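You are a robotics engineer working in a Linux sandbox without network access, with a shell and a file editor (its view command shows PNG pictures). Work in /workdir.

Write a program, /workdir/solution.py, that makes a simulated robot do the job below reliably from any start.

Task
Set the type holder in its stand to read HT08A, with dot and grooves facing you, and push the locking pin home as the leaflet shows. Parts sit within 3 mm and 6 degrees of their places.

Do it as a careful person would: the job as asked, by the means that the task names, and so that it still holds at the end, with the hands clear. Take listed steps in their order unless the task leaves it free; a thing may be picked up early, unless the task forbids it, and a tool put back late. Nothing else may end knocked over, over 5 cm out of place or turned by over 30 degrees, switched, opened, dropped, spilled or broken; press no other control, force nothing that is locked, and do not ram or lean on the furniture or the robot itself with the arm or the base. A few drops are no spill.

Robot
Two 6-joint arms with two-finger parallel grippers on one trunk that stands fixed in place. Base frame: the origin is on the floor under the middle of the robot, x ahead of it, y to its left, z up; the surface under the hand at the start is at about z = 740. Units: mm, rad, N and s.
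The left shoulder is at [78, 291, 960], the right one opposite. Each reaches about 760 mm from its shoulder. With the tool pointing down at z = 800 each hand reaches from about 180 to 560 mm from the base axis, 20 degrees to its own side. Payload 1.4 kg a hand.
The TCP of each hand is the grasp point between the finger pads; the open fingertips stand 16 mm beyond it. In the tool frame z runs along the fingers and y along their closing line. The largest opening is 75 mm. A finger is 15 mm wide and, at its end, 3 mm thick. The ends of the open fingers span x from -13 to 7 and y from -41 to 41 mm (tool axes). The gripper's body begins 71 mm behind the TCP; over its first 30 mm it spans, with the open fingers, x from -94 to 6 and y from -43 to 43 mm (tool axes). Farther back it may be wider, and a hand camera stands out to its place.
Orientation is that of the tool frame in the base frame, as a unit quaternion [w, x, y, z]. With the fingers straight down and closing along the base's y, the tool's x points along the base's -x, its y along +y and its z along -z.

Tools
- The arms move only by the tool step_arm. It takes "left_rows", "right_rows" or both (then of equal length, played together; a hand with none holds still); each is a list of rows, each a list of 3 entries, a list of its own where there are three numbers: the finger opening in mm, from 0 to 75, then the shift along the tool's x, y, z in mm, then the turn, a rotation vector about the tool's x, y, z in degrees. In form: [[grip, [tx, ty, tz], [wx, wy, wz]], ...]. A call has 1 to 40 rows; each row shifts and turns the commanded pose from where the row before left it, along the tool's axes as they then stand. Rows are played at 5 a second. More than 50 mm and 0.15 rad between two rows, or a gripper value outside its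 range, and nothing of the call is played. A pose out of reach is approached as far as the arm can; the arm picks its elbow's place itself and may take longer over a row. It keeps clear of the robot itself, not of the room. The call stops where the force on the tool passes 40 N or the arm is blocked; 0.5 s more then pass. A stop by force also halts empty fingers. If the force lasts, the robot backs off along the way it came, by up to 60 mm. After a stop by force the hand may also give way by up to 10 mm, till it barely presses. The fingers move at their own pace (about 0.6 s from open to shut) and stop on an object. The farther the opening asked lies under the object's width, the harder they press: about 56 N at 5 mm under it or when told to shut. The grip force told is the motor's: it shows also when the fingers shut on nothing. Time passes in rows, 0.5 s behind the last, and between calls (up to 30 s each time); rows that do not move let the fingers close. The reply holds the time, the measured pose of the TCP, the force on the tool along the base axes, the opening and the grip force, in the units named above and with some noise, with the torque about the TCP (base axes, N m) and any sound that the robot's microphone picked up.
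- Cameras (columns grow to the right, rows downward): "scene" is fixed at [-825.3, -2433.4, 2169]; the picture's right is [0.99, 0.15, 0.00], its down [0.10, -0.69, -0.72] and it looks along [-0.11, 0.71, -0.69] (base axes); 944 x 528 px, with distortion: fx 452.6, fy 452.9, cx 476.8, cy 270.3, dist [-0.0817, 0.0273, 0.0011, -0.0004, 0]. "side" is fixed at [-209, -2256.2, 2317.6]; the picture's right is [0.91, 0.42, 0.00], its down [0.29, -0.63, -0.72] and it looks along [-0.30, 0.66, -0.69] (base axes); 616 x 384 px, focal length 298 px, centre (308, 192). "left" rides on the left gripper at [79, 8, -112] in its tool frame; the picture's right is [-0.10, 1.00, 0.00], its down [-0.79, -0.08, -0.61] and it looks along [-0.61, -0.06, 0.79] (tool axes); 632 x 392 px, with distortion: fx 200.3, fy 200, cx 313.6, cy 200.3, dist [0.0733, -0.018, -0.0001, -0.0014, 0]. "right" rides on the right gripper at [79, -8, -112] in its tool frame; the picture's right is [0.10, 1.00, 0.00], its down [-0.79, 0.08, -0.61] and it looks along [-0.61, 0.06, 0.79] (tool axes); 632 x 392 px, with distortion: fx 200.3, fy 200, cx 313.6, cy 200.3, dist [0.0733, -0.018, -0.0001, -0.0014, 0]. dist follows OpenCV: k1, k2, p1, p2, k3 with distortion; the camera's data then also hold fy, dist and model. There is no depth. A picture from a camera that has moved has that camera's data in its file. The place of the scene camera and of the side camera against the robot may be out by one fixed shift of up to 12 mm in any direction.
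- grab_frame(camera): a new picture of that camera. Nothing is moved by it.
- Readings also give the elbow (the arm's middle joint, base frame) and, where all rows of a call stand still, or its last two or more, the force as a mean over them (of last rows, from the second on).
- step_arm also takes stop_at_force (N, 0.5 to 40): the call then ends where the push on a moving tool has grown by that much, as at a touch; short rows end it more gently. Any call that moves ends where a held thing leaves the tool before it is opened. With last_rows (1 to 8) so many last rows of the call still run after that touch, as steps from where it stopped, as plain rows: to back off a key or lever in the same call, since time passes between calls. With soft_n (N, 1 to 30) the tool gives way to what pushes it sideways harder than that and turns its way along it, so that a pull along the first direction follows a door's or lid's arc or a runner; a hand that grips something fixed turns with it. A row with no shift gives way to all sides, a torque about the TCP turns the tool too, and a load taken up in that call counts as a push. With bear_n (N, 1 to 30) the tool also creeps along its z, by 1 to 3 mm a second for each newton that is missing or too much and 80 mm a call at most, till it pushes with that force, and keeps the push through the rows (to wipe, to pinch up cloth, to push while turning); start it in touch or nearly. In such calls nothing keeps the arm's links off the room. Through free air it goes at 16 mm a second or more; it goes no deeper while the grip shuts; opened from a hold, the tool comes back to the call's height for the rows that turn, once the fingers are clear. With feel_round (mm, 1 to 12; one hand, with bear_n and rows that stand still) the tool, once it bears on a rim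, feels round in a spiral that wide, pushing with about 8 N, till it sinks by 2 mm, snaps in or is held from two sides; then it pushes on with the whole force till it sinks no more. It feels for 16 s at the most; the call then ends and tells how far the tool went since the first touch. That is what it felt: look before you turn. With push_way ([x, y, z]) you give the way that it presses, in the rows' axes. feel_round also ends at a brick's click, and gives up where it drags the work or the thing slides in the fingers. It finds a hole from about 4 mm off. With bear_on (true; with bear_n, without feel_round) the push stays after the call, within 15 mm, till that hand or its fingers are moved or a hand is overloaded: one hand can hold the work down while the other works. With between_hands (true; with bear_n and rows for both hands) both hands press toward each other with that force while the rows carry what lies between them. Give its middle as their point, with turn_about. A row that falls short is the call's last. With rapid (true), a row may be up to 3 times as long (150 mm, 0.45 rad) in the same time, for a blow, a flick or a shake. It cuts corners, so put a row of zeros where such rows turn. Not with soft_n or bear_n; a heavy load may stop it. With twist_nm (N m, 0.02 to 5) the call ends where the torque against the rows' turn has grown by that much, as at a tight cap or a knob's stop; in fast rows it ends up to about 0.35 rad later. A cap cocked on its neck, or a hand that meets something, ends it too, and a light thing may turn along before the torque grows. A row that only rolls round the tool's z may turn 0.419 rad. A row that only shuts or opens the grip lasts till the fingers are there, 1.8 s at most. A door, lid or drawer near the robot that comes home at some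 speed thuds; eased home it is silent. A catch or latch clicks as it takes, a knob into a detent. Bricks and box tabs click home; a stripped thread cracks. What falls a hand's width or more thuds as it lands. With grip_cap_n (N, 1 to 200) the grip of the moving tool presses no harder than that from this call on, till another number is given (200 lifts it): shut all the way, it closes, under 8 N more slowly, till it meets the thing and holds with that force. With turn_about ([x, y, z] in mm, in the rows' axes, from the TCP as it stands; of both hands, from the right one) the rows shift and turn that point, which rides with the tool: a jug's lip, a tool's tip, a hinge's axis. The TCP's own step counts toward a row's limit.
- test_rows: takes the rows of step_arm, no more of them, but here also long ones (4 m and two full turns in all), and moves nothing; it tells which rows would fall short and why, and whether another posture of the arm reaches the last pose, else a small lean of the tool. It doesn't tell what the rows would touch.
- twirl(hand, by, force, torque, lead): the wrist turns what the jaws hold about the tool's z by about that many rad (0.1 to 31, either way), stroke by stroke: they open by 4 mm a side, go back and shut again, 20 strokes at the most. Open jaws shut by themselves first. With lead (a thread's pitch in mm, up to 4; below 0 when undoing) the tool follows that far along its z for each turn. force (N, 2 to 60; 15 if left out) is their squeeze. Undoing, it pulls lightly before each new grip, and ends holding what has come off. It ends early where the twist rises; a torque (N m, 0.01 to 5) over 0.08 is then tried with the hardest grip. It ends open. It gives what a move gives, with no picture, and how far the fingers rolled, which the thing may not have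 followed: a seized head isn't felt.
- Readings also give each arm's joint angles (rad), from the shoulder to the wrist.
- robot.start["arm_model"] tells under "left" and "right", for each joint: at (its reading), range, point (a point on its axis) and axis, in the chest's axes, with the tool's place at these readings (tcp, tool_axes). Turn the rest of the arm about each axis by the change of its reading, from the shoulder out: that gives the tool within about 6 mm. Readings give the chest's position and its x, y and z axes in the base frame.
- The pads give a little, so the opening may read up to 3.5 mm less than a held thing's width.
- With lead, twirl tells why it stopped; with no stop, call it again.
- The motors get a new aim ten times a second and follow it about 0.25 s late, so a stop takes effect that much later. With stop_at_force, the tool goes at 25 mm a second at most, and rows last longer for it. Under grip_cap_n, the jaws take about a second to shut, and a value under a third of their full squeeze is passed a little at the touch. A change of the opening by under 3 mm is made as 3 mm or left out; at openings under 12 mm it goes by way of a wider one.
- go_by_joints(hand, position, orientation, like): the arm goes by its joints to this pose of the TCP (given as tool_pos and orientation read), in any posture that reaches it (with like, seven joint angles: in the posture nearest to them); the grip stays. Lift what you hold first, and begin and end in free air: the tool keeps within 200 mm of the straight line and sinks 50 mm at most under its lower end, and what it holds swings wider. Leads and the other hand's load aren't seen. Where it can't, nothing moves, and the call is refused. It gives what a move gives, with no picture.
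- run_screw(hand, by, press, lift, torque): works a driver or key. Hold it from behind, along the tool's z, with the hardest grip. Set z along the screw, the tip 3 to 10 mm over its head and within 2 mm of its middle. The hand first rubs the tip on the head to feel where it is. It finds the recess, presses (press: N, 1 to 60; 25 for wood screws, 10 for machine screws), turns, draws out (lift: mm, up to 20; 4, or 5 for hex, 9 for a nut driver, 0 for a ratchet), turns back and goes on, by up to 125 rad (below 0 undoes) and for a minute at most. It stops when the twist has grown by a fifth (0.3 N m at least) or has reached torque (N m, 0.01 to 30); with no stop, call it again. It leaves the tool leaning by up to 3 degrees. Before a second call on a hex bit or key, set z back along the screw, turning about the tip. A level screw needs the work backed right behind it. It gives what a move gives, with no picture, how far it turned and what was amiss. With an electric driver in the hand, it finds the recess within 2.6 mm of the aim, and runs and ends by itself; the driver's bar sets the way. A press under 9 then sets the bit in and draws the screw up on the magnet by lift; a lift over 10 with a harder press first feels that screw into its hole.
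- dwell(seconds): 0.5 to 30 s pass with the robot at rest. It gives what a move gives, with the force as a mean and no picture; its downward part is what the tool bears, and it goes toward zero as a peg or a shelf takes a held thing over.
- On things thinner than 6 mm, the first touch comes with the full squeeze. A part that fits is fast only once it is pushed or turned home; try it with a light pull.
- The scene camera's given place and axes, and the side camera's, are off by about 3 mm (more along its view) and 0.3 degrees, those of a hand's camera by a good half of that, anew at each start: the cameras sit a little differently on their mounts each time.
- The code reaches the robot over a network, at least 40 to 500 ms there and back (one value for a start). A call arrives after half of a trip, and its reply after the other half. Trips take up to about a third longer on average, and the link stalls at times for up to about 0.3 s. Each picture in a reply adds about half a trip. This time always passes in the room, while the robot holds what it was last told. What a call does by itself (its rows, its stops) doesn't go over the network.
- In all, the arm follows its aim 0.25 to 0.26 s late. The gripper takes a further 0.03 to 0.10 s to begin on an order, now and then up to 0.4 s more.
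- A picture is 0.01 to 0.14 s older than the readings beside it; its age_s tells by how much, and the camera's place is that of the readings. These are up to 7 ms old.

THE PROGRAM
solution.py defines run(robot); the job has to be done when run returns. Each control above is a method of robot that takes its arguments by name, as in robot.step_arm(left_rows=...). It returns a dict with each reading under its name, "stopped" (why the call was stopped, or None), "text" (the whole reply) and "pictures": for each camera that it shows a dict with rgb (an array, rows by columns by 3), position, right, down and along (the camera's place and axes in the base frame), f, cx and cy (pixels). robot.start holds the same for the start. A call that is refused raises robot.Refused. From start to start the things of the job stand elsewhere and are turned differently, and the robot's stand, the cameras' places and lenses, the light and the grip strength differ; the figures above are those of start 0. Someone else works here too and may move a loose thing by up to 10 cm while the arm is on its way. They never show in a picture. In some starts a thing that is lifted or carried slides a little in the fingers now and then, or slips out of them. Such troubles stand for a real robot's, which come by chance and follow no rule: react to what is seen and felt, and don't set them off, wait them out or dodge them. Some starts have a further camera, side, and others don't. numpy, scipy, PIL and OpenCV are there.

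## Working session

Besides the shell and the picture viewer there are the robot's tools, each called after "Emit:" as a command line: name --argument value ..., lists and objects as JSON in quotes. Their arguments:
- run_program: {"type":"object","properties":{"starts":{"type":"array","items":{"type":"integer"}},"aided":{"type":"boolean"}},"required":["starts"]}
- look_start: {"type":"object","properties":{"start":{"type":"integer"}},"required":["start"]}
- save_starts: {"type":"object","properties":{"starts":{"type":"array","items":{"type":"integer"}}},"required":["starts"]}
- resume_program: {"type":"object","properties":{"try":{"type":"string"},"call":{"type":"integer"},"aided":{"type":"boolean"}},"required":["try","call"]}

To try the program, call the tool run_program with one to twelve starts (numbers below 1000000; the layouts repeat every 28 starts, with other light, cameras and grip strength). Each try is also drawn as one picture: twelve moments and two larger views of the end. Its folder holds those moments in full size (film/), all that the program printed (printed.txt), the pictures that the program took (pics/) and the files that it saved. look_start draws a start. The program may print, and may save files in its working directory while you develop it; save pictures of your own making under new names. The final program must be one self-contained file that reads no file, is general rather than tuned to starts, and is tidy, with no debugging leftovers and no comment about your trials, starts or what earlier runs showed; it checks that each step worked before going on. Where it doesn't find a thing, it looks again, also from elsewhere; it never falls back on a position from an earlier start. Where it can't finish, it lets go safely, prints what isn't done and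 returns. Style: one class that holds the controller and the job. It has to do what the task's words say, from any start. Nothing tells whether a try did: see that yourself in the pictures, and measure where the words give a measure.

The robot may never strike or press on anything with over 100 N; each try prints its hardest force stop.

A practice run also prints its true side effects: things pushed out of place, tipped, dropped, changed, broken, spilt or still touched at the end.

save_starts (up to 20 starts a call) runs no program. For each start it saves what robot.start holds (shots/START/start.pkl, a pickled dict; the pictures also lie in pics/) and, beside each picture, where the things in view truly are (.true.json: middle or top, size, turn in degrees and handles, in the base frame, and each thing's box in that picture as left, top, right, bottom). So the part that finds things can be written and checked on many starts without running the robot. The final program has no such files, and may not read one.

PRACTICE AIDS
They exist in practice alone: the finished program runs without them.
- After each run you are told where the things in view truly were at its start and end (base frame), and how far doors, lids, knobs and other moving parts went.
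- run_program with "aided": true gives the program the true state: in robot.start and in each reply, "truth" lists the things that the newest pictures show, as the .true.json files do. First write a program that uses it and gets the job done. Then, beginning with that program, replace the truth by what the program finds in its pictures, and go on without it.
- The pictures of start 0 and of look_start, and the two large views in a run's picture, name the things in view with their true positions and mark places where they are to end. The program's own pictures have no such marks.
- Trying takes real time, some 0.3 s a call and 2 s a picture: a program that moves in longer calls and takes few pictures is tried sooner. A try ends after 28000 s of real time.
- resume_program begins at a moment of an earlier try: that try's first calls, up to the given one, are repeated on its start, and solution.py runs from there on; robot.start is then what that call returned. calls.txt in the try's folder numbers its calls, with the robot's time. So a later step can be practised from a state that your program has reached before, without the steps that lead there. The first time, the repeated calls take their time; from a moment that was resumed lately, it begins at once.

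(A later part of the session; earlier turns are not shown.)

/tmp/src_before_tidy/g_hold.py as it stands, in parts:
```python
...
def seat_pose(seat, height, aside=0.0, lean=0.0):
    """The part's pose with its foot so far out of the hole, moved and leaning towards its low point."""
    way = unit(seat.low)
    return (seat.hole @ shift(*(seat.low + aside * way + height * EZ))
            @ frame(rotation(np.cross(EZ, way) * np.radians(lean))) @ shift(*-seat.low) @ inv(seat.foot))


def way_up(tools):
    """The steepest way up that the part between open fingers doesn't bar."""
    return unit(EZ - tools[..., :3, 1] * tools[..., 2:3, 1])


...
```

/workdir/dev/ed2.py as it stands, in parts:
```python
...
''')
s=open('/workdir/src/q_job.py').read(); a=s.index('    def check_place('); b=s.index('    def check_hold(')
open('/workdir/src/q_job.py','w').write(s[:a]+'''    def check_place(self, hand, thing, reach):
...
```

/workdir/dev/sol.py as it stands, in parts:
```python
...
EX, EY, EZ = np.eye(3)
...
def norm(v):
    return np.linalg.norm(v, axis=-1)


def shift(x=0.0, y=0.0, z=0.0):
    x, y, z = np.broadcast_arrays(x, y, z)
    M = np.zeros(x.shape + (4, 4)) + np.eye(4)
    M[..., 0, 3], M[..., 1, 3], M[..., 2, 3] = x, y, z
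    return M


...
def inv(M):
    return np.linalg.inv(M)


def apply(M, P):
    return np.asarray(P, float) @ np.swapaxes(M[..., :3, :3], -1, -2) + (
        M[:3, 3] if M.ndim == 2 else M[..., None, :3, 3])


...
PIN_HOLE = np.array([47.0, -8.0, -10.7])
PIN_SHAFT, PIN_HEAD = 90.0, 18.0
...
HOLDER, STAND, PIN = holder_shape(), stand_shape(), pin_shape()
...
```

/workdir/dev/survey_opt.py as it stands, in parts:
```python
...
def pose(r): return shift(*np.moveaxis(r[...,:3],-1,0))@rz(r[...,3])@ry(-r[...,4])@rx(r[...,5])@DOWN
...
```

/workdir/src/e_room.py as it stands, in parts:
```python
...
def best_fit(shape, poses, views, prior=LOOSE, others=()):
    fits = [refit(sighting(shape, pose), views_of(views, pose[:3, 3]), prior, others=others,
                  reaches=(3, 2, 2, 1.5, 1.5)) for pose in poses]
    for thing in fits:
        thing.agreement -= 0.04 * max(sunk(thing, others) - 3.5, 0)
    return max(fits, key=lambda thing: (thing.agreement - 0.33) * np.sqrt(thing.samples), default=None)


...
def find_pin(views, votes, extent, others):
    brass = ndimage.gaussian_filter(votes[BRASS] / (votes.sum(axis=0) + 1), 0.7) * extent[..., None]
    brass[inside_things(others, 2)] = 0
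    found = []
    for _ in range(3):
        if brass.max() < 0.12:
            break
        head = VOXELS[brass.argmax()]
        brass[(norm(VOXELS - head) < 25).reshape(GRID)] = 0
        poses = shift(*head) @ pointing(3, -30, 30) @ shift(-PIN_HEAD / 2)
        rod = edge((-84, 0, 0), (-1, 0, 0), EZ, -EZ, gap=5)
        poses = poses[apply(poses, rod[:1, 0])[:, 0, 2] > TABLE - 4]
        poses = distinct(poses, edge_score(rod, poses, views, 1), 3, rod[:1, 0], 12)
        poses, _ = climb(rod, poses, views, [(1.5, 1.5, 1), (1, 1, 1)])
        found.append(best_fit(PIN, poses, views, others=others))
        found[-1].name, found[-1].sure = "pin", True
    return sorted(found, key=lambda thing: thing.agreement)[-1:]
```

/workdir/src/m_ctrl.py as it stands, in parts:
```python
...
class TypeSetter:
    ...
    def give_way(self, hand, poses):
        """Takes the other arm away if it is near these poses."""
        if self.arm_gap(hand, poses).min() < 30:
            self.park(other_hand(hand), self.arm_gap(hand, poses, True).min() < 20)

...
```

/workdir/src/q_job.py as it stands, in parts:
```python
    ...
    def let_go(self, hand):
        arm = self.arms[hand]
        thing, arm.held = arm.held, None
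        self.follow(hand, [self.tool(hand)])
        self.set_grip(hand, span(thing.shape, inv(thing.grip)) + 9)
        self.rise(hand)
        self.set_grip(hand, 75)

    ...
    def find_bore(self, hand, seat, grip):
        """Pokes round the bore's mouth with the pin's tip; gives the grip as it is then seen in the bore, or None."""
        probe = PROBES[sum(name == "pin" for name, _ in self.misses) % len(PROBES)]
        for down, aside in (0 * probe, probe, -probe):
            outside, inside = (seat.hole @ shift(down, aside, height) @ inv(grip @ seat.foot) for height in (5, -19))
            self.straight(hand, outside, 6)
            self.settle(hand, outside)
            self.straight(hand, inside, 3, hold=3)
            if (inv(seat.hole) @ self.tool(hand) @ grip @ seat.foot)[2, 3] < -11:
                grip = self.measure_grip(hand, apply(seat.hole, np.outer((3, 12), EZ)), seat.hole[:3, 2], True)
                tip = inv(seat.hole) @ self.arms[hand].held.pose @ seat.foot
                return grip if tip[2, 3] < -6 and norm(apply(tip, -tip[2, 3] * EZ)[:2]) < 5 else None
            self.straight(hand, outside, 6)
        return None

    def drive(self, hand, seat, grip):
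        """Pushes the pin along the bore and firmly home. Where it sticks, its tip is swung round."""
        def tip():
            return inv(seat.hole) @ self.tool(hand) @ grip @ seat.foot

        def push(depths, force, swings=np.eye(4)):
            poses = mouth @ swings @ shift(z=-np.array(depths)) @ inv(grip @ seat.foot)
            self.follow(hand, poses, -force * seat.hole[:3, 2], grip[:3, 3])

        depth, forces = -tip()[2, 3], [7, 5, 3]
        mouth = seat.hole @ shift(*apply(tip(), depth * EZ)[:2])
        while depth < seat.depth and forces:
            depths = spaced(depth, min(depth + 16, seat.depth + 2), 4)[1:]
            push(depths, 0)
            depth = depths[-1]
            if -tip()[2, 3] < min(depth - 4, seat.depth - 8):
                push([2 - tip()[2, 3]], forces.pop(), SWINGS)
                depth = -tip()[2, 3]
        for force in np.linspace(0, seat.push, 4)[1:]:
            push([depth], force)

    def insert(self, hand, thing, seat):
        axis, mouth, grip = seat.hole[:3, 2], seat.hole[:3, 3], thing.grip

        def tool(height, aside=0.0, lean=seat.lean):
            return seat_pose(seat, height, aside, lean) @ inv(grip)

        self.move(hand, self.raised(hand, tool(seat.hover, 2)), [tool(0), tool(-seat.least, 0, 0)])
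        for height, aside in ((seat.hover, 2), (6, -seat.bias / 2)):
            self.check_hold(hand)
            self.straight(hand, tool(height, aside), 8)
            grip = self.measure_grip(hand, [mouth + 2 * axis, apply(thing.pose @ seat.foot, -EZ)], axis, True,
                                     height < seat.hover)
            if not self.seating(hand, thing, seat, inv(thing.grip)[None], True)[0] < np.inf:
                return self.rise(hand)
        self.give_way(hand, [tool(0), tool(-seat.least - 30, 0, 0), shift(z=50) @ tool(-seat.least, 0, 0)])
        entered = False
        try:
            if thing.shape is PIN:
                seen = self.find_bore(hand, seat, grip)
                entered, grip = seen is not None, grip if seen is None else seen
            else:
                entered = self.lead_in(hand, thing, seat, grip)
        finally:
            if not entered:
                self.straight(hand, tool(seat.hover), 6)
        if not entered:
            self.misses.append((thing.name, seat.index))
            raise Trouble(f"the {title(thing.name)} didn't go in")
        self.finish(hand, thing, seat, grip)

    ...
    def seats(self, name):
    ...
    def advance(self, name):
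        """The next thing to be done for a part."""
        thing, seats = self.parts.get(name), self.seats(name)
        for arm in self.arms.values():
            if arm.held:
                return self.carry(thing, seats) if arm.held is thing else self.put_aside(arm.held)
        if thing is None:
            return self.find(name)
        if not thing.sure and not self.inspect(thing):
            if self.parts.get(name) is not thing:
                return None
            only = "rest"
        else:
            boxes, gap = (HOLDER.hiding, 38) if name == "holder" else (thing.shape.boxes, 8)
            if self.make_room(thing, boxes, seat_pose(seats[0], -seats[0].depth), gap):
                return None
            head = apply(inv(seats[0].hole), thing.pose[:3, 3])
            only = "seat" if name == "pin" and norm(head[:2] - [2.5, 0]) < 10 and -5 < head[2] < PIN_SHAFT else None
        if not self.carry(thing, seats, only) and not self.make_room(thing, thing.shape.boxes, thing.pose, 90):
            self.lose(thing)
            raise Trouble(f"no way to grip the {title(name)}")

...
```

```bash
cd /workdir && ./L 30 | awk '/CK pin/{p=1} p' | grep -v 'CK' | cut -c1-165 | head -60
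```

```text
[321 t616] plan pin right c10.9 o30 [12. -0.  4.] x[ 0.9 -0.  -0.5] z[-0.5  0.  -0.9] low [0.0 0.0 0.0]
[324 t626]   place [-0.1 0.8 -0.6 0.2 -0.1 0.2] a0.59 n128 [1.0 0.3 -0.1 0.0 0.1 -0.5]
[326 t629]   place [0.3 -0.3 -0.2 0.1 -0.4 -0.2] a0.53 n127 [0.2 -0.1 -0.3 0.0 0.1 -0.7]
[340 t652]   grip w12.2 a0.35 anch 0.58 0.52 slip [-6.5 -0.2 3.4 0.4 -0.5 0.6] corr [0.4 -1.1 -0.0 0.3 0.1 -0.1]
[343 t655]   grip w12.2 a0.40 anch 0.59 0.50 slip [0.4 0.0 -0.3 0.1 0.2 0.2] corr [1.2 -1.2 -1.1 0.1 -0.0 -0.1]
[359 t679]   grip w12.2 a0.34 anch 0.62 0.52 slip [-0.2 0.3 0.0 -0.4 -0.3 -0.7] corr [1.3 -0.6 -1.4 0.3 0.1 0.1]
[359 t679]   bore True calls 15 [1.3 2.7 -17.2]
[360 t682]     push 4 [-0.0 -0.0 0.0] [0.6 1.6 -34.2] [-5.2, -2.7, 0.0]
[361 t683]     push 4 [-0.0 -0.0 0.0] [-0.4 1.5 -47.4] [-5.3, -3.2, -0.5]
[362 t685]     push 4 [-0.0 -0.0 0.0] [-0.2 1.4 -63.5] [-4.6, -3.5, -0.5]
[363 t687]     push 4 [-0.0 -0.0 0.0] [-0.0 1.2 -80.0] [-4.8, -4.4, 0.8]
[364 t689]     push 3 [-0.0 -0.0 0.0] [0.3 1.3 -90.0] [-4.6, -4.4, 0.3]
[365 t690]     push 1 [0.1 4.0 -0.0] [-0.8 0.7 -93.5] [1.9, 0.3, 0.1]
[366 t691]     push 1 [0.1 8.0 -0.0] [-2.0 0.7 -97.3] [-0.3, -2.0, -2.6]
[367 t692] PLAY [467.09  67.27 827.4 ] [-173.46   33.51  -82.9 ] None ['right hand out of reach, approached as far as the arm can: row 1 (row 1: the arm would meet t
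[371 t698] !! the right arm stopped short: out of reach
[371 t698] plan pin right c15.4 o45 SKEW[-22. -11.  -4.] [12.   -0.68  1.88] x[ 0.9  0.1 -0.3] z[-0.3  0.3 -0.9] low [0.0 0.0 0.0]
[375 t721]   place [-1.0 -0.1 -0.7 0.2 -0.1 -0.0] a0.75 n62 [0.0 -7.4 -0.2 -0.0 0.0 0.1]
[377 t723]   place [-0.1 -0.1 -0.0 0.1 -0.0 -0.0] a0.73 n61 [0.5 0.2 -0.1 -0.1 0.0 -0.1]
[383 t732] !! the pin is not in the grip
[398 t776]   find pin False unread 0
[448 t874]   find pin False unread 0
[495 t969]   find pin False unread 0
[536 t1053]   find pin [465.69  53.1  805.78] [  1.82   2.96 -94.05] unread 0
[536 t1053] plan pin right c15.5 o30 [12.   -1.37  3.76] x[ 0.9  0.2 -0.5] z[-0.5  0.3 -0.8] low [0.0 0.0 0.0]
[538 t1062]   place [-1.3 1.2 0.1 0.3 -0.2 0.1] a0.68 n64 [-2.1 -1.4 -0.1 -0.1 -0.0 2.4]
[540 t1064]   place [0.7 -0.5 0.4 0.2 -0.1 -0.2] a0.72 n64 [0.1 -0.3 -0.0 -0.1 0.0 0.4]
[547 t1074]     push 1 [0.1 4.0 -0.0] [-1.7 -2.5 -96.3] [-4.8, -4.4, -1.0]
[548 t1075]     push 1 [0.1 8.0 -0.0] [-2.3 -2.1 -96.6] [-2.4, -5.6, -1.1]
[549 t1076]     push 1 [0.2 12.0 -0.0] [-2.5 -1.5 -96.5] [-0.9, -8.7, -0.7]
[549 t1076]   drive calls 3 [-2.5 -1.5 -96.5]
[556 t1087]   seat a0.76 [0.49, 0.49] [0.4 0.7 0.1 0.5 -0.0 1.0] 
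[558 t1099] end 672
```

```bash
cd /workdir && ./L 30 stock | cut -c95-175; d=runs/082_start30; ls $d | grep -E '^(32|34|35|37|53|54|55).*png'; python3 - <<'EOF'
import cv2,numpy as np
d='/workdir/runs/082_start30/'
I=[cv2.imread(d+f) for f in ('340_grip.png','343_grip.png')]
J=np.hstack([cv2.imread(d+f) for f in ('377_place.png','540_place.png')])
K=cv2.imread(d+'556_seat.png')
W=max(i.shape[1] for i in I+[J,K]); cv2.imwrite('/workdir/pics/m.png',np.vstack([np.pad(i,((0,0),(0,W-i.shape[1]),(0,0))) for i in [I[0],J,K]]))
EOF
```

```text
unread 0 stand [473.3   97.49 739.7 ] [  0.44  -0.11 -90.9 ]
321_seat.png
324_place.png
326_place.png
340_grip.png
343_grip.png
359_grip.png
375_place.png
377_place.png
538_place.png
540_place.png
556_seat.png
```

View /workdir/pics/m.png

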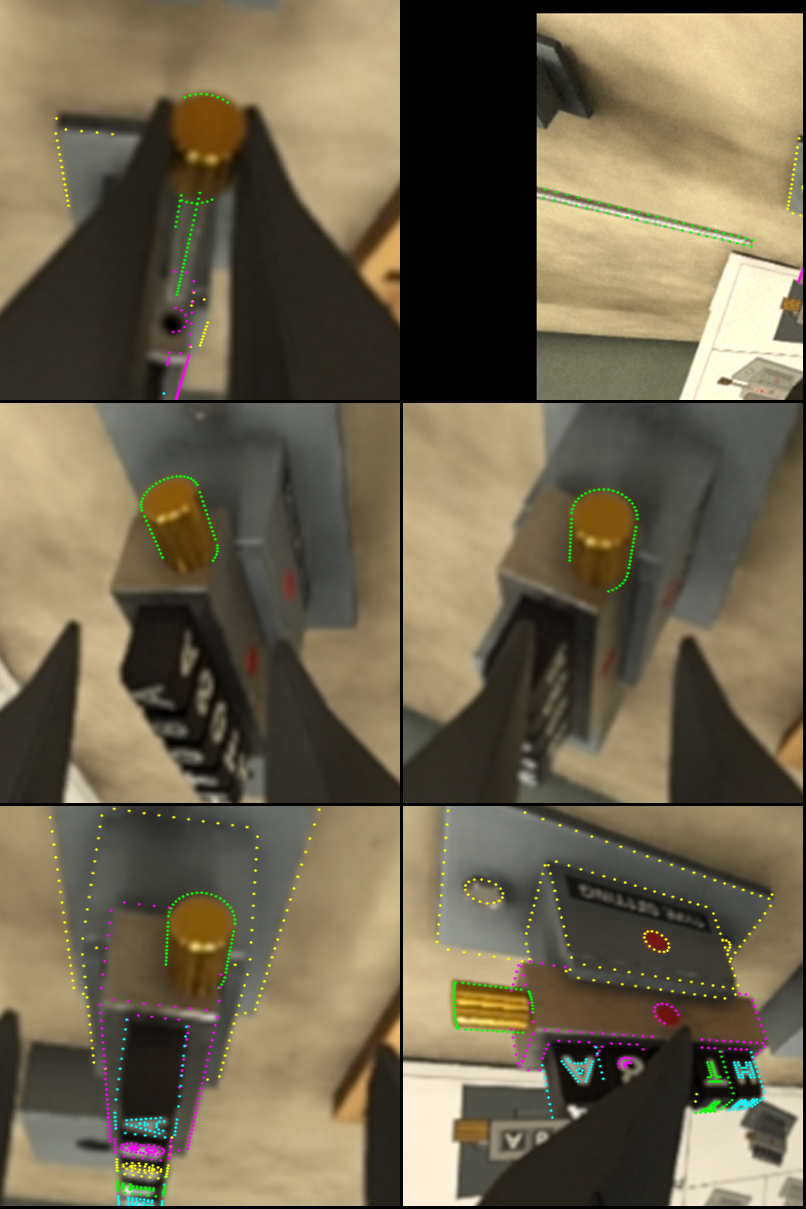

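```bash
cd /workdir && cat > /tmp/e4.py <<'EOF'
import sys,re
sys.path.insert(0,'dev'); from sub import sub
sub('src/q_job.py','''        for force in np.linspace(0, seat.push, 4)[1:]:
            push([depth], force)
''','''        for _ in range(3):
            for force in np.linspace(0, seat.push, 4)[1:]:
                push([depth], force)
            if -tip()[2, 3] < depth + 2 or depth > seat.depth + 8:
                break
            depth = -tip()[2, 3]
''')
sub('src/q_job.py','''        try:
            if thing.shape is PIN:
                self.drive(hand, seat, grip)
        finally:
            self.let_go(hand)
''','''        try:
            if thing.shape is PIN:
                self.give_way(hand, [seat_pose(seat, -depth) @ inv(grip) for depth in (seat.depth / 2, seat.depth + 20)])
                self.drive(hand, seat, grip)
        except Trouble as trouble:
            print(trouble)
        finally:
            self.let_go(hand)
''')
sub('src/q_job.py','''                self.give_way(hand, [seat_pose(seat, -depth) @ inv(grip) for depth in (seat.depth / 2, seat.depth + 20)])
''','''                self.give_way(hand, [seat_pose(seat, -share * seat.depth) @ inv(grip) for share in (0.5, 1.2)])
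''')
sub('src/q_job.py','''            head = apply(inv(seats[0].hole), thing.pose[:3, 3])
            only = "seat" if name == "pin" and norm(head[:2] - [2.5, 0]) < 10 and -5 < head[2] < PIN_SHAFT else None
''','''            only = "seat" if name == "pin" and in_bore(inv(seats[0].hole) @ thing.pose @ seats[0].foot, 0, 10) else None
''')
sub('src/q_job.py','''                tip = inv(seat.hole) @ self.arms[hand].held.pose @ seat.foot
                return grip if tip[2, 3] < -6 and norm(apply(tip, -tip[2, 3] * EZ)[:2]) < 5 else None
''','''                return grip if in_bore(inv(seat.hole) @ self.arms[hand].held.pose @ seat.foot, 6, 5) else None
''')
sub('src/g_hold.py','''def way_up(tools):''','''def in_bore(tip, depth, within):
    """Whether a pin, with its tip at this pose in the mouth's frame, is so deep and passes so near the middle."""
    return tip[2, 3] < -depth and tip[2, 2] > 0.8 and norm(apply(tip, -tip[2, 3] * EZ)[:2]) < within


def way_up(tools):''')
sub('src/e_room.py','''        found.append(best_fit(PIN, poses, views, others=others))
''','''        for bore in (other.pose @ shift(*PIN_HOLE) for other in others if other.shape is HOLDER):
            out, *aside = apply(inv(bore), head)
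            if 0 < out < PIN_SHAFT and norm(aside) < 10:
                poses = np.concatenate([poses, bore @ shift(np.maximum(out - PIN_HEAD / 2 + np.array([-4, 0, 4]), 0))])
        found.append(best_fit(PIN, poses, views, others=others))
''')
EOF
python3 /tmp/e4.py; python3 dev/build.py; awk 'length>120{print FILENAME":"FNR": "length}' src/*.py; grep -n "CK" runs/082_start30/log.txt | tail -7
```

```text
58:[321 t616] == CK pin
75:[371 t698] == CK pin
80:[386 t737] == CK pin
82:[398 t776] == CK pin
84:[448 t874] == CK pin
86:[495 t969] == CK pin
88:[536 t1053] == CK pin
```

Emit:
resume_program --try "runs/082_start30" --call 386

```text
start 30: the program ran to its end; ended at 823 s after 34 calls; force stops 0; side effects: none; picture: runs/087_start30/film.png
truly, at the start (base frame, mm): type holder middle [479.0, 191.0, 773.0], turned 12.0 degrees; figure eight type middle [427.0, 323.0, 761.0], turned 86.0 degrees; letter a type middle [579.0, 93.0, 761.0], turned -157.0 degrees; letter h type middle [412.0, -34.0, 761.0], turned -109.0 degrees; figure zero type middle [345.0, 25.0, 761.0], turned -19.0 degrees; letter t type middle [476.0, 355.0, 761.0], turned -162.0 degrees; locking pin middle [542.0, -120.0, 745.0], turned 169.0 degrees; letter x type middle [317.0, 127.0, 767.0], turned -90.0 degrees; letter m type middle [363.0, 173.0, 767.0], turned -90.0 degrees; letter v type middle [317.0, 219.0, 767.0], turned -90.0 degrees; knurled nut middle [320.0, -425.0, 752.0], turned -90.0 degrees; type block middle [340.0, 150.0, 748.0], turned -90.0 degrees; large collet middle [315.0, -345.0, 760.0], turned -90.0 degrees; small collet middle [315.0, -280.0, 760.0], turned -90.0 degrees; medium collet middle [315.0, -215.0, 760.0], turned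 -90.0 degrees; holder block middle [500.0, 250.0, 759.0], turned -90.0 degrees
truly, at the end (base frame, mm): type holder middle [470.0, 101.0, 784.0], turned -91.0 degrees; figure eight type middle [470.0, 84.0, 818.0], turned -91.0 degrees; letter a type middle [470.0, 67.0, 818.0], turned -90.0 degrees; letter h type middle [471.0, 134.0, 818.0], turned -91.0 degrees; figure zero type middle [470.0, 101.0, 818.0], turned -91.0 degrees; letter t type middle [470.0, 118.0, 818.0], turned -91.0 degrees; locking pin middle [462.0, 90.0, 805.0], turned -91.0 degrees; large collet middle [315.0, -345.0, 760.0], turned -90.0 degrees; knurled nut middle [320.0, -425.0, 752.0], turned -90.0 degrees; small collet middle [315.0, -280.0, 760.0], turned -90.0 degrees; letter v type middle [317.0, 219.0, 767.0], turned -90.0 degrees; medium collet middle [315.0, -215.0, 760.0], turned -90.0 degrees; chuck body middle [405.0, -218.0, 779.0], turned -90.0 degrees; letter m type middle [363.0, 173.0, 767.0], turned -90.0 degrees; chuck body middle [475.0, -218.0, 779.0], turned -90.0 degrees; letter x type middle [317.0, 127.0, 767.0], turned -90.0 degrees
```

```bash
cd /workdir && ./L 30 | grep -v CK | cut -c1-150 | head -24
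```

```text
runs/087_start30
[398 t777]   find pin [464.75  52.92 804.54] [  0.53   3.14 -91.18] unread 0
[398 t777] plan pin right c15.5 o30 [12. -0.  4.] x[ 0.9 -0.  -0.5] z[-0.5  0.  -0.9] low [0.0 0.0 0.0]
[401 t792]   place [-2.6 0.6 0.2 0.2 -0.1 0.0] a0.77 n59 [-0.8 0.3 0.1 -0.0 -0.0 0.4]
[403 t794]   place [-1.5 1.2 -0.1 0.1 -0.1 0.1] a0.73 n59 [0.1 -0.1 0.0 -0.0 0.0 -0.4]
[407 t800]     push 1 [0.1 4.0 -0.0] [3.8 -0.3 -92.3] [-5.4, -6.8, 0.0]
[408 t802]     push 1 [0.1 8.0 -0.0] [3.7 -0.7 -93.3] [-6.1, -10.5, 1.6]
[409 t803]     push 1 [0.2 12.0 -0.0] [3.0 -0.6 -94.2] [1.5, -7.0, 2.3]
[410 t804]     push 1 [0.1 4.0 -0.0] [6.2 -0.2 -92.6] [-4.9, -9.7, 1.3]
[411 t805]     push 1 [0.1 8.0 -0.0] [6.9 -0.7 -93.5] [5.0, -4.1, 4.1]
[412 t806]     push 1 [0.2 12.0 -0.0] [6.9 -0.7 -94.4] [5.5, -5.7, 4.1]
[412 t806]   drive calls 6 [6.9 -0.7 -94.4]
[419 t817]   seat a0.69 [0.49, 0.46] [-0.3 0.9 -0.2 0.6 -0.0 0.2] 
[420 t823] end 39
```

Emit:
resume_program --try "runs/082_start30" --call 321

```text
start 30: the program ran to its end; ended at 708 s after 50 calls; force stops 0; side effects: none; picture: runs/088_start30/film.png
truly, at the start (base frame, mm): type holder middle [479.0, 191.0, 773.0], turned 12.0 degrees; figure eight type middle [427.0, 323.0, 761.0], turned 86.0 degrees; letter a type middle [579.0, 93.0, 761.0], turned -157.0 degrees; letter h type middle [412.0, -34.0, 761.0], turned -109.0 degrees; figure zero type middle [345.0, 25.0, 761.0], turned -19.0 degrees; letter t type middle [476.0, 355.0, 761.0], turned -162.0 degrees; locking pin middle [542.0, -120.0, 745.0], turned 169.0 degrees; letter x type middle [317.0, 127.0, 767.0], turned -90.0 degrees; letter m type middle [363.0, 173.0, 767.0], turned -90.0 degrees; letter v type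 middle [317.0, 219.0, 767.0], turned -90.0 degrees; knurled nut middle [320.0, -425.0, 752.0], turned -90.0 degrees; type block middle [340.0, 150.0, 748.0], turned -90.0 degrees; large collet middle [315.0, -345.0, 760.0], turned -90.0 degrees; small collet middle [315.0, -280.0, 760.0], turned -90.0 degrees; medium collet middle [315.0, -215.0, 760.0], turned -90.0 degrees; holder block middle [500.0, 250.0, 759.0], turned -90.0 degrees
truly, at the end (base frame, mm): type holder middle [470.0, 101.0, 784.0], turned -90.0 degrees; figure eight type middle [470.0, 84.0, 818.0], turned -91.0 degrees; letter a type middle [470.0, 67.0, 818.0], turned -90.0 degrees; letter h type middle [470.0, 135.0, 818.0], turned -90.0 degrees; figure zero type middle [470.0, 101.0, 818.0], turned -90.0 degrees; letter t type middle [470.0, 118.0, 818.0], turned -90.0 degrees; locking pin middle [462.0, 90.0, 805.0], turned -90.0 degrees; large collet middle [315.0, -345.0, 760.0], turned -90.0 degrees; knurled nut middle [320.0, -425.0, 752.0], turned -90.0 degrees; small collet middle [315.0, -280.0, 760.0], turned -90.0 degrees; letter v type middle [317.0, 219.0, 767.0], turned -90.0 degrees; medium collet middle [315.0, -215.0, 760.0], turned -90.0 degrees; chuck body middle [405.0, -218.0, 779.0], turned -90.0 degrees; letter m type middle [363.0, 173.0, 767.0], turned -90.0 degrees; letter x type middle [317.0, 127.0, 767.0], turned -90.0 degrees; type block middle [340.0, 150.0, 748.0], turned -90.0 degrees
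```

```bash
cd /workdir && ./L 30 | grep -v CK | cut -c1-150 | head -34
```

```text
runs/088_start30
[321 t616] plan pin right c10.9 o30 [12. -0.  4.] x[ 0.9 -0.  -0.5] z[-0.5  0.  -0.9] low [0.0 0.0 0.0]
[324 t626]   place [-0.5 1.6 -0.6 0.2 -0.1 0.3] a0.56 n128 [0.9 0.5 -0.1 0.0 0.1 -0.7]
[326 t628]   place [0.4 -0.4 -0.5 0.1 -0.3 -0.2] a0.53 n127 [0.2 -0.6 -0.4 0.0 0.1 0.1]
[340 t652]   grip w12.2 a0.34 anch 0.60 0.51 slip [-5.2 -0.7 -0.3 -0.0 0.9 -0.0] corr [0.5 -1.6 -0.2 0.3 0.0 -0.4]
[343 t654]   grip w12.2 a0.34 anch 0.65 0.50 slip [0.0 0.1 -0.0 -0.1 -0.3 -0.2] corr [0.0 -0.6 0.0 0.4 0.0 0.2]
[349 t667]   grip w12.2 a0.40 anch 0.67 0.52 slip [-0.9 0.7 2.2 0.0 -1.9 0.0] corr [1.0 -0.7 -1.1 0.4 0.2 0.2]
[349 t667]   bore True calls 5 [-0.2 0.7 -19.3]
[350 t670]     push 4 [-0.0 -0.0 0.0] [-1.5 0.3 -36.1] [-4.3, -2.8, 0.9]
[351 t671]     push 4 [-0.0 -0.0 0.0] [-1.5 0.7 -53.0] [-3.8, -2.7, -0.4]
[352 t673]     push 4 [-0.0 -0.0 0.0] [0.1 0.5 -62.2] [-3.7, -5.8, -0.9]
[353 t677]     push 16 [0.0 3.0 -0.0] [-3.5 0.5 -67.6] [6.1, 2.1, -2.2]
[354 t679]     push 4 [-0.0 -0.0 0.0] [-1.7 1.1 -79.6] [-4.5, -5.7, -0.2]
[355 t681]     push 3 [-0.0 -0.0 0.0] [1.5 0.9 -87.9] [-3.7, -5.0, 0.9]
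[356 t682]     push 1 [0.1 4.0 -0.0] [-0.4 0.4 -93.3] [-0.6, -1.0, 0.7]
[357 t683]     push 1 [0.1 8.0 -0.0] [-1.2 0.2 -96.3] [2.5, -2.5, -1.3]
[358 t684]     push 1 [0.2 12.0 -0.0] [-1.3 -0.3 -97.1] [0.0, -7.5, -1.1]
[359 t686]     push 1 [0.1 4.0 -0.0] [-0.0 0.1 -96.4] [-5.5, -8.0, -2.2]
[360 t687]     push 1 [0.1 8.0 -0.0] [0.0 -0.0 -96.9] [-2.4, -5.6, -0.2]
[361 t688]     push 1 [0.2 12.0 -0.0] [-0.2 -0.7 -98.1] [5.3, -5.1, 1.6]
[361 t688]   drive calls 12 [-0.2 -0.7 -98.1]
[370 t702]   seat a0.72 [0.47, 0.49] [-0.2 0.6 0.1 0.7 -0.0 0.8] 
[371 t708] end 46
```

```bash
cd /workdir && ./L 36 | grep -B7 -A4 'not in the grip' | grep -v CK | cut -c1-150; ./L 31 | grep -B3 -A3 'not where' | grep -v CK | cut -c1-150
```

```text
[62 t124] plan holder left c36.6 o43 [ 36.   -6.  -13.5] x[-0.9 -0.5  0. ] z[-0.5  0.9 -0. ] rest [ 280. -180.  787.] [135. -90.   0.]
[65 t166]   place [-1.7 -1.4 -1.8 0.3 0.2 -0.3] a0.68 n111 [-0.0 -0.3 -0.4 -0.2 -0.0 -0.1]
[67 t168]   place [-0.9 -1.2 0.1 0.1 0.3 -0.4] a0.06 n111 [0.0 0.0 0.0 0.0 0.0 0.0]
[67 t168] !! the holder is not where it was
[83 t207]   find holder False unread 0
```

Emit:
run_program --starts '[38,39,40,41]'

```text
start 38: the program ran to its end; ended at 1291 s after 574 calls; force stops 0; side effects: none; picture: runs/089_start38/film.png
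truly, at the start (base frame, mm): type holder middle [490.0, 65.0, 773.0], turned -157.0 degrees; figure eight type middle [198.0, -28.0, 761.0], turned -60.0 degrees; letter a type middle [515.0, 204.0, 761.0], turned 20.0 degrees; letter h type middle [349.0, -209.0, 761.0], turned 57.0 degrees; figure zero type middle [417.0, -139.0, 761.0], turned -155.0 degrees; letter t type middle [231.0, -49.0, 761.0], turned 0.0 degrees; locking pin middle [358.0, 90.0, 759.0], turned -178.0 degrees; letter m type middle [337.0, 177.0, 767.0], turned -88.0 degrees; letter v type middle [289.0, 221.0, 767.0], turned -88.0 degrees; letter x type middle [293.0, 129.0, 767.0], turned -88.0 degrees; pin rest middle [300.0, -95.0, 752.0], turned -90.0 degrees; type block middle [315.0, 153.0, 748.0], turned -88.0 degrees; holder block middle [450.0, 200.0, 759.0], turned -90.0 degrees; medium collet middle [265.0, -265.0, 760.0], turned -90.0 degrees; chuck body middle [355.0, -268.0, 779.0], turned -90.0 degrees; chuck body middle [425.0, -268.0, 779.0], turned -90.0 degrees
truly, at the end (base frame, mm): type holder middle [420.0, 50.0, 784.0], turned -90.0 degrees; figure eight type middle [419.0, 34.0, 818.0], turned -91.0 degrees; letter a type middle [419.0, 17.0, 818.0], turned -90.0 degrees; letter h type middle [420.0, 85.0, 818.0], turned -92.0 degrees; figure zero type middle [420.0, 51.0, 818.0], turned -90.0 degrees; letter t type middle [420.0, 67.0, 818.0], turned -90.0 degrees; locking pin middle [412.0, 39.0, 805.0], turned -90.0 degrees; large collet middle [265.0, -395.0, 760.0], turned -90.0 degrees; small collet middle [265.0, -330.0, 760.0], turned -90.0 degrees; chuck body middle [355.0, -268.0, 779.0], turned -90.0 degrees; letter v type middle [289.0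, 220.0, 767.0], turned -88.0 degrees; medium collet middle [265.0, -265.0, 760.0], turned -90.0 degrees; knurled nut middle [270.0, -475.0, 752.0], turned -90.0 degrees; chuck body middle [425.0, -268.0, 779.0], turned -90.0 degrees; letter m type middle [337.0, 176.0, 767.0], turned -88.0 degrees; chuck block middle [425.0, -268.0, 755.0], turned -90.0 degrees

start 39: the program ran to its end; ended at 773 s after 404 calls; force stops 0; side effects: none; picture: runs/089_start39/film.png
truly, at the start (base frame, mm): type holder middle [246.0, 131.0, 773.0], turned -101.0 degrees; figure eight type middle [392.0, 35.0, 761.0], turned 123.0 degrees; letter a type middle [576.0, 87.0, 761.0], turned 143.0 degrees; letter h type middle [309.0, 288.0, 761.0], turned 126.0 degrees; figure zero type middle [441.0, 230.0, 761.0], turned -141.0 degrees; letter t type middle [549.0, 4.0, 761.0], turned -138.0 degrees; locking pin middle [281.0, -115.0, 745.0], turned -4.0 degrees; letter m type middle [363.0, 173.0, 767.0], turned -90.0 degrees; letter v type middle [317.0, 219.0, 767.0], turned -90.0 degrees; letter x type middle [317.0, 127.0, 767.0], turned -90.0 degrees; type block middle [340.0, 150.0, 748.0], turned -90.0 degrees; pin rest middle [350.0, -45.0, 752.0], turned -90.0 degrees; medium collet middle [315.0, -215.0, 760.0], turned -90.0 degrees; chuck body middle [405.0, -218.0, 779.0], turned -90.0 degrees; holder block middle [500.0, 250.0, 759.0], turned -90.0 degrees; chuck body middle [475.0, -218.0, 779.0], turned -90.0 degrees
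truly, at the end (base frame, mm): type holder middle [470.0, 101.0, 784.0], turned -91.0 degrees; figure eight type middle [470.0, 83.0, 818.0], turned -91.0 degrees; letter a type middle [470.0, 67.0, 818.0], turned -91.0 degrees; letter h type middle [471.0, 134.0, 818.0], turned -91.0 degrees; figure zero type middle [470.0, 100.0, 818.0], turned -90.0 degrees; letter t type middle [470.0, 118.0, 818.0], turned -91.0 degrees; locking pin middle [463.0, 89.0, 805.0], turned -91.0 degrees; large collet middle [315.0, -345.0, 760.0], turned -90.0 degrees; knurled nut middle [320.0, -425.0, 752.0], turned -90.0 degrees; small collet middle [315.0, -280.0, 760.0], turned -90.0 degrees; letter v type middle [317.0, 219.0, 767.0], turned -90.0 degrees; medium collet middle [315.0, -215.0, 760.0], turned -90.0 degrees; chuck body middle [405.0, -218.0, 779.0], turned -90.0 degrees; letter m type middle [363.0, 173.0, 767.0], turned -90.0 degrees; chuck body middle [475.0, -218.0, 779.0], turned -90.0 degrees; letter x type middle [317.0, 127.0, 767.0], turned -90.0 degrees

start 40: the program ran to its end; ended at 957 s after 420 calls; force stops 0; side effects: none; picture: runs/089_start40/film.png
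truly, at the start (base frame, mm): type holder middle [476.0, 131.0, 773.0], turned 76.0 degrees; figure eight type middle [573.0, -98.0, 761.0], turned 38.0 degrees; letter a type middle [306.0, 63.0, 761.0], turned -70.0 degrees; letter h type middle [346.0, -47.0, 761.0], turned -171.0 degrees; figure zero type middle [414.0, -13.0, 761.0], turned 162.0 degrees; letter t type middle [494.0, -56.0, 761.0], turned -123.0 degrees; locking pin middle [354.0, -210.0, 745.0], turned -145.0 degrees; letter x type middle [367.0, 77.0, 767.0], turned -90.0 degrees; letter v type middle [367.0, 169.0, 767.0], turned -90.0 degrees; letter m type middle [413.0, 123.0, 767.0], turned -90.0 degrees; type block middle [390.0, 100.0, 748.0], turned -90.0 degrees; pin rest middle [381.0, -132.0, 752.0], turned -80.0 degrees; medium collet middle [365.0, -265.0, 760.0], turned -90.0 degrees; chuck body middle [455.0, -268.0, 779.0], turned -90.0 degrees; small collet middle [365.0, -330.0, 760.0], turned -90.0 degrees; chuck body middle [525.0, -268.0, 779.0], turned -90.0 degrees
truly, at the end (base frame, mm): type holder middle [520.0, 51.0, 784.0], turned -90.0 degrees; figure eight type middle [520.0, 33.0, 818.0], turned -91.0 degrees; letter a type middle [519.0, 17.0, 818.0], turned -93.0 degrees; letter h type middle [520.0, 85.0, 818.0], turned -91.0 degrees; figure zero type middle [520.0, 51.0, 818.0], turned -90.0 degrees; letter t type middle [520.0, 68.0, 818.0], turned -91.0 degrees; locking pin middle [512.0, 40.0, 805.0], turned -91.0 degrees; large collet middle [365.0, -395.0, 760.0], turned -90.0 degrees; small collet middle [365.0, -330.0, 760.0], turned -90.0 degrees; medium collet middle [365.0, -265.0, 760.0], turned -90.0 degrees; knurled nut middle [370.0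, -475.0, 752.0], turned -90.0 degrees; chuck body middle [455.0, -268.0, 779.0], turned -90.0 degrees; letter v type middle [367.0, 169.0, 767.0], turned -90.0 degrees; chuck body middle [525.0, -268.0, 779.0], turned -90.0 degrees; chuck block middle [525.0, -268.0, 755.0], turned -90.0 degrees; letter m type middle [413.0, 123.0, 767.0], turned -90.0 degrees

start 41: the program ran to its end; ended at 1106 s after 546 calls; force stops 0; side effects: none; picture: runs/089_start41/film.png
truly, at the start (base frame, mm): type holder middle [481.0, 222.0, 773.0], turned 60.0 degrees; figure eight type middle [446.0, 295.0, 761.0], turned 14.0 degrees; letter a type middle [374.0, 245.0, 761.0], turned -81.0 degrees; letter h type middle [472.0, -67.0, 761.0], turned -46.0 degrees; figure zero type middle [298.0, 29.0, 761.0], turned 75.0 degrees; letter t type middle [457.0, 33.0, 761.0], turned 129.0 degrees; locking pin middle [430.0, -185.0, 745.0], turned 4.0 degrees; letter x type middle [367.0, 77.0, 767.0], turned -90.0 degrees; pin rest middle [400.0, -95.0, 752.0], turned -90.0 degrees; letter v type middle [367.0, 169.0, 767.0], turned -90.0 degrees; type block middle [390.0, 100.0, 748.0], turned -90.0 degrees; letter m type middle [413.0, 123.0, 767.0], turned -90.0 degrees; medium collet middle [365.0, -265.0, 760.0], turned -90.0 degrees; chuck body middle [455.0, -268.0, 779.0], turned -90.0 degrees; small collet middle [365.0, -330.0, 760.0], turned -90.0 degrees; holder block middle [550.0, 200.0, 759.0], turned -90.0 degrees
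truly, at the end (base frame, mm): type holder middle [520.0, 51.0, 784.0], turned -90.0 degrees; figure eight type middle [520.0, 33.0, 818.0], turned -90.0 degrees; letter a type middle [519.0, 17.0, 818.0], turned -90.0 degrees; letter h type middle [520.0, 85.0, 818.0], turned -90.0 degrees; figure zero type middle [520.0, 51.0, 818.0], turned -91.0 degrees; letter t type middle [520.0, 67.0, 818.0], turned -90.0 degrees; locking pin middle [512.0, 39.0, 805.0], turned -90.0 degrees; large collet middle [365.0, -395.0, 760.0], turned -90.0 degrees; small collet middle [365.0, -330.0, 760.0], turned -90.0 degrees; medium collet middle [365.0, -265.0, 760.0], turned -90.0 degrees; knurled nut middle [370.0, -475.0, 752.0], turned -90.0 degrees; chuck body middle [455.0, -268.0, 779.0], turned -90.0 degrees; letter v type middle [367.0, 169.0, 767.0], turned -90.0 degrees; chuck body middle [525.0, -268.0, 779.0], turned -90.0 degrees; letter m type middle [413.0, 123.0, 767.0], turned -90.0 degrees; chuck block middle [525.0, -268.0, 755.0], turned -90.0 degrees
```

```bash
cd /workdir && ./E 38 39 40 41
```

```text
38: 1    !! stopped stopped in row 6 (left hand): the held thing left the to;1    !! stopped stopped in row 8 (right hand): the held thing left the t;1 The holder reads HT08A and is locked.;2 the holder is not in the grip;1 the left arm stopped short: stopped in row 6 (left hand): the held thi;1 the right arm stopped short: stopped in row 8 (right hand): the held t; 0 exc
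39: 1 The holder reads HT08A and is locked.; 0 exc
40: 1 The holder reads HT08A and is locked.;1 the type 8 is not where it was; 0 exc
41: 1    !! stopped stopped in row 23 (left hand): the held thing left the t;1    !! stopped stopped in row 6 (left hand): the held thing left the to;1 The holder reads HT08A and is locked.;1 the left arm stopped short: stopped in row 23 (left hand): the held th;1 the left arm stopped short: stopped in row 6 (left hand): the held thi;2 the type A is not in the grip; 0 exc
```

```bash
cd /workdir && ./S 31 8; ./S 38 16;  ./S 41 12
```

```text
runs/082_start31
[62 t124] stock holder:0.64 pin:0.70 V:0.80 T:0.77 M:0.75 H:0.77 8:0.70 X:0.74 0:0.74 A:0.68 unread 0 stand [468.43  43.14 74
[62 t124] plan holder left c36.6 o43 [ 36.   -6.  -13.5] rest [ 280. -180.  787.] [135. -
[67 t168] !! the holder is not where it was
[83 t207]   find holder False unread 0
[135 t323]   find holder [ 596.12 -164.61  752.53] [ -90.11    0.13 -177.2 ] unread 0
[135 t323] plan holder right c38.7 o43 [ 28.    0.  -13.5] rest [ 560. -140.  787.] [-135.  
[161 t390] plan holder right c21.5 o43 [-15.    0.  -18.5] rest [260. -80. 787.] [-90. -9
runs/089_start38
[62 t134] stock holder:0.63 pin:0.54 H:0.60 M:0.73 T:0.69 V:0.80 A:0.71 X:0.77 0:0.73 8:0.59 unread 0 stand [415.06  56.65 73
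[62 t134] plan pin right c19.3 o30 [12. -0.  2.] rest [491.53 -88.47 747.66] [   0.    -2
[125 t292] !! the right arm stopped short: stopped in row 8 (right hand): the held thing left the tool; the commanded pose is
[131 t304]   !! renew True [0.0 0.0 0.0 0.0 0.0 0.0]
[144 t336]   find holder [414.91  58.05 788.59] [179.52   0.01  91.51] unread 0
[144 t336] plan holder left c37.8 o43 [ 15.    0.  -18.5] rest [280. 340. 787.] [-90. -90.  
[158 t386] !! the left arm stopped short: stopped in row 6 (left hand): the held thing left the tool; the commanded pose is n
[162 t394]   !! renew True [-0.1 0.3 -0.0 0.0 0.0 0.1]
[173 t417]   find holder [316.45 312.66 752.42] [ -90.12    0.15 -169.06] unread 0
[173 t417] plan holder left c27.2 o43 [-28.    0.  -13.5] rest [440. 340. 787.] [90. 90.  0.
[239 t571] plan H right c15.8 o30 [ 0.  0. 11.] rest [380.  -80.  761.5] [ 0.  0. 45.]
[328 t768] plan T left c12.9 oinf [ 13.28   0.58 -14.75] rest [400.  340.  761.5] [0. 0. 
[415 t957] plan 8 right c14.9 o30 [-0. -3.  0.] rest [240.    0.  761.5] [  0.   0. -90.]
[574 t1291] end 670
runs/089_start41
[62 t120] stock holder:0.70 pin:0.68 8:0.78 V:0.81 A:0.80 M:0.77 H:0.81 T:0.79 X:0.79 0:0.83 unread 0 stand [511.89  58.47 74
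[162 t346] plan T left c13.8 oinf [ 0.72 -1.12 17.69] rest [300.  -40.  761.5] [  0.   0.
[217 t450] plan 0 left c15.3 o30 [0. 3. 0.] rest [300.  -20.  761.5] [  0.   0. -45.]
[333 t674] !! the left arm stopped short: stopped in row 6 (left hand): the held thing left the tool; the commanded pose is n
[337 t681]   !! renew True [-0.2 -0.3 -0.2 -0.0 0.0 -0.1]
[349 t705]   find A [390.17 258.2  746.74] [-90.32  -0.13 100.49] unread 0
[349 t705] plan A left c26.6 o30 [-0. -3. 18.] rest [320.  360.  761.5] [0. 0. 0.]
[359 t740] !! the left arm stopped short: stopped in row 23 (left hand): the held thing left the tool; the commanded pose is 
[363 t746]   !! renew True [0.0 0.0 0.0 0.0 0.0 0.0]
[375 t768]   find A [400.88 341.73 746.81] [-90.16  -0.02 -79.08] unread 0
[375 t768] plan A left c38.3 o30 [-0. -3.  0.] rest [340. 300. 747.] [-90.   0. -90.]
```

Emit:
run_program --starts '[42,43,44,45]'

```text
start 42: the program ran to its end; ended at 1297 s after 687 calls; force stops 0; side effects: none; picture: runs/090_start42/film.png
truly, at the start (base frame, mm): type holder middle [551.0, 281.0, 773.0], turned -112.0 degrees; figure eight type middle [572.0, 180.0, 761.0], turned -5.0 degrees; letter a type middle [399.0, 73.0, 758.0], turned 57.0 degrees; letter h type middle [460.0, 277.0, 761.0], turned 95.0 degrees; figure zero type middle [467.0, -35.0, 747.0], turned 81.0 degrees; letter t type middle [547.0, 66.0, 761.0], turned 34.0 degrees; locking pin middle [252.0, 151.0, 745.0], turned -47.0 degrees; pin rest middle [350.0, -95.0, 752.0], turned -90.0 degrees; letter x type middle [317.0, 77.0, 767.0], turned -90.0 degrees; letter v type middle [317.0, 169.0, 767.0], turned -90.0 degrees; letter m type middle [363.0, 123.0, 767.0], turned -90.0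 degrees; medium collet middle [315.0, -265.0, 760.0], turned -90.0 degrees; type block middle [340.0, 100.0, 748.0], turned -90.0 degrees; chuck body middle [405.0, -268.0, 779.0], turned -90.0 degrees; small collet middle [315.0, -330.0, 760.0], turned -90.0 degrees; chuck body middle [475.0, -268.0, 779.0], turned -90.0 degrees
truly, at the end (base frame, mm): type holder middle [470.0, 50.0, 784.0], turned -90.0 degrees; figure eight type middle [470.0, 33.0, 818.0], turned -90.0 degrees; letter a type middle [470.0, 16.0, 818.0], turned -90.0 degrees; letter h type middle [469.0, 84.0, 818.0], turned -90.0 degrees; figure zero type middle [470.0, 51.0, 818.0], turned -90.0 degrees; letter t type middle [470.0, 67.0, 818.0], turned -90.0 degrees; locking pin middle [462.0, 39.0, 805.0], turned -90.0 degrees; large collet middle [315.0, -395.0, 760.0], turned -90.0 degrees; small collet middle [315.0, -330.0, 760.0], turned -90.0 degrees; medium collet middle [315.0, -265.0, 760.0], turned -90.0 degrees; chuck body middle [405.0, -268.0, 779.0], turned -90.0 degrees; knurled nut middle [320.0, -475.0, 752.0], turned -90.0 degrees; letter v type middle [317.0, 169.0, 767.0], turned -90.0 degrees; chuck body middle [475.0, -268.0, 779.0], turned -90.0 degrees; chuck block middle [475.0, -268.0, 755.0], turned -90.0 degrees; letter m type middle [363.0, 123.0, 767.0], turned -90.0 degrees

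start 43: the program ran to its end; ended at 715 s after 394 calls; force stops 0; side effects: none; picture: runs/090_start43/film.png
truly, at the start (base frame, mm): type holder middle [504.0, 127.0, 773.0], turned -47.0 degrees; figure eight type middle [319.0, -182.0, 761.0], turned 61.0 degrees; letter a type middle [254.0, -167.0, 761.0], turned 120.0 degrees; letter h type middle [262.0, -95.0, 761.0], turned -25.0 degrees; figure zero type middle [396.0, -42.0, 761.0], turned 158.0 degrees; letter t type middle [369.0, 165.0, 761.0], turned 137.0 degrees; locking pin middle [283.0, -5.0, 745.0], turned 66.0 degrees; letter m type middle [304.0, 163.0, 767.0], turned -82.0 degrees; letter x type middle [264.0, 111.0, 767.0], turned -82.0 degrees; chuck body middle [355.0, -268.0, 779.0], turned -90.0 degrees; pin rest middle [319.0, -55.0, 752.0], turned -82.0 degrees; medium collet middle [265.0, -265.0, 760.0], turned -90.0 degrees; letter v type middle [252.0, 202.0, 767.0], turned -82.0 degrees; type block middle [284.0, 137.0, 748.0], turned -82.0 degrees; chuck body middle [425.0, -268.0, 779.0], turned -90.0 degrees; chuck block middle [425.0, -268.0, 755.0], turned -90.0 degrees
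truly, at the end (base frame, mm): type holder middle [420.0, 51.0, 784.0], turned -91.0 degrees; figure eight type middle [420.0, 33.0, 818.0], turned -91.0 degrees; letter a type middle [419.0, 16.0, 818.0], turned -91.0 degrees; letter h type middle [421.0, 84.0, 818.0], turned -91.0 degrees; figure zero type middle [420.0, 50.0, 818.0], turned -91.0 degrees; letter t type middle [420.0, 67.0, 818.0], turned -91.0 degrees; locking pin middle [413.0, 40.0, 805.0], turned -91.0 degrees; large collet middle [265.0, -395.0, 760.0], turned -90.0 degrees; small collet middle [265.0, -330.0, 760.0], turned -90.0 degrees; chuck body middle [355.0, -268.0, 779.0], turned -90.0 degrees; medium collet middle [265.0, -265.0, 760.0], turned -90.0 degrees; knurled nut middle [270.0, -475.0, 752.0], turned -90.0 degrees; chuck body middle [425.0, -268.0, 779.0], turned -90.0 degrees; letter m type middle [304.0, 165.0, 767.0], turned -82.0 degrees; chuck block middle [425.0, -268.0, 755.0], turned -90.0 degrees; chuck body middle [495.0, -268.0, 779.0], turned -90.0 degrees

start 44: the program ran to its end; ended at 978 s after 489 calls; force stops 0; side effects: none; picture: runs/090_start44/film.png
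truly, at the start (base frame, mm): type holder middle [584.0, 310.0, 773.0], turned -48.0 degrees; figure eight type middle [606.0, -61.0, 761.0], turned -100.0 degrees; letter a type middle [418.0, -179.0, 761.0], turned 156.0 degrees; letter h type middle [318.0, 209.0, 761.0], turned -14.0 degrees; figure zero type middle [499.0, 138.0, 761.0], turned 0.0 degrees; letter t type middle [283.0, -56.0, 761.0], turned 145.0 degrees; locking pin middle [496.0, -125.0, 745.0], turned 40.0 degrees; letter v type middle [367.0, 169.0, 767.0], turned -90.0 degrees; letter m type middle [413.0, 123.0, 767.0], turned -90.0 degrees; pin rest middle [400.0, -95.0, 752.0], turned -90.0 degrees; letter x type middle [367.0, 77.0, 767.0], turned -90.0 degrees; type block middle [390.0, 100.0, 748.0], turned -90.0 degrees; medium collet middle [365.0, -265.0, 760.0], turned -90.0 degrees; chuck body middle [455.0, -268.0, 779.0], turned -90.0 degrees; holder block middle [550.0, 200.0, 759.0], turned -90.0 degrees; small collet middle [365.0, -330.0, 760.0], turned -90.0 degrees
truly, at the end (base frame, mm): type holder middle [520.0, 51.0, 784.0], turned -90.0 degrees; figure eight type middle [520.0, 33.0, 818.0], turned -90.0 degrees; letter a type middle [520.0, 17.0, 818.0], turned -90.0 degrees; letter h type middle [520.0, 85.0, 818.0], turned -90.0 degrees; figure zero type middle [520.0, 50.0, 818.0], turned -90.0 degrees; letter t type middle [520.0, 68.0, 818.0], turned -91.0 degrees; locking pin middle [512.0, 39.0, 805.0], turned -90.0 degrees; large collet middle [365.0, -395.0, 760.0], turned -90.0 degrees; small collet middle [365.0, -330.0, 760.0], turned -90.0 degrees; medium collet middle [365.0, -265.0, 760.0], turned -90.0 degrees; knurled nut middle [370.0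, -475.0, 752.0], turned -90.0 degrees; chuck body middle [455.0, -268.0, 779.0], turned -90.0 degrees; letter v type middle [367.0, 169.0, 767.0], turned -90.0 degrees; chuck body middle [525.0, -268.0, 779.0], turned -90.0 degrees; chuck block middle [525.0, -268.0, 755.0], turned -90.0 degrees; letter m type middle [413.0, 123.0, 767.0], turned -90.0 degrees

start 45: the program ran to its end; ended at 1256 s after 632 calls; force stops 0; side effects: none; picture: runs/090_start45/film.png
truly, at the start (base frame, mm): type holder middle [518.0, 135.0, 773.0], turned 86.0 degrees; figure eight type middle [484.0, -120.0, 761.0], turned -135.0 degrees; letter a type middle [463.0, 156.0, 761.0], turned 36.0 degrees; letter h type middle [624.0, 38.0, 761.0], turned 47.0 degrees; figure zero type middle [473.0, 238.0, 761.0], turned -49.0 degrees; letter t type middle [336.0, -163.0, 761.0], turned 159.0 degrees; locking pin middle [506.0, -34.0, 750.0], turned 125.0 degrees; large collet middle [365.0, -395.0, 760.0], turned -90.0 degrees; letter v type middle [367.0, 169.0, 767.0], turned -90.0 degrees; small collet middle [365.0, -330.0, 760.0], turned -90.0 degrees; knurled nut middle [370.0, -475.0, 752.0], turned -90.0 degrees; letter m type middle [413.0, 123.0, 767.0], turned -90.0 degrees; medium collet middle [365.0, -265.0, 760.0], turned -90.0 degrees; letter x type middle [367.0, 77.0, 767.0], turned -90.0 degrees; type block middle [390.0, 100.0, 748.0], turned -90.0 degrees; chuck body middle [455.0, -268.0, 779.0], turned -90.0 degrees
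truly, at the end (base frame, mm): type holder middle [520.0, 51.0, 784.0], turned -89.0 degrees; figure eight type middle [520.0, 34.0, 818.0], turned -90.0 degrees; letter a type middle [520.0, 17.0, 818.0], turned -90.0 degrees; letter h type middle [520.0, 84.0, 818.0], turned -89.0 degrees; figure zero type middle [520.0, 51.0, 818.0], turned -90.0 degrees; letter t type middle [519.0, 68.0, 818.0], turned -89.0 degrees; locking pin middle [513.0, 39.0, 805.0], turned -90.0 degrees; large collet middle [365.0, -395.0, 760.0], turned -90.0 degrees; small collet middle [365.0, -330.0, 760.0], turned -90.0 degrees; medium collet middle [365.0, -265.0, 760.0], turned -90.0 degrees; knurled nut middle [370.0, -475.0, 752.0], turned -90.0 degrees; chuck body middle [455.0, -268.0, 779.0], turned -90.0 degrees; letter v type middle [370.0, 165.0, 767.0], turned -91.0 degrees; chuck body middle [525.0, -268.0, 779.0], turned -90.0 degrees; letter m type middle [415.0, 118.0, 767.0], turned -91.0 degrees; chuck block middle [525.0, -268.0, 755.0], turned -90.0 degrees
```

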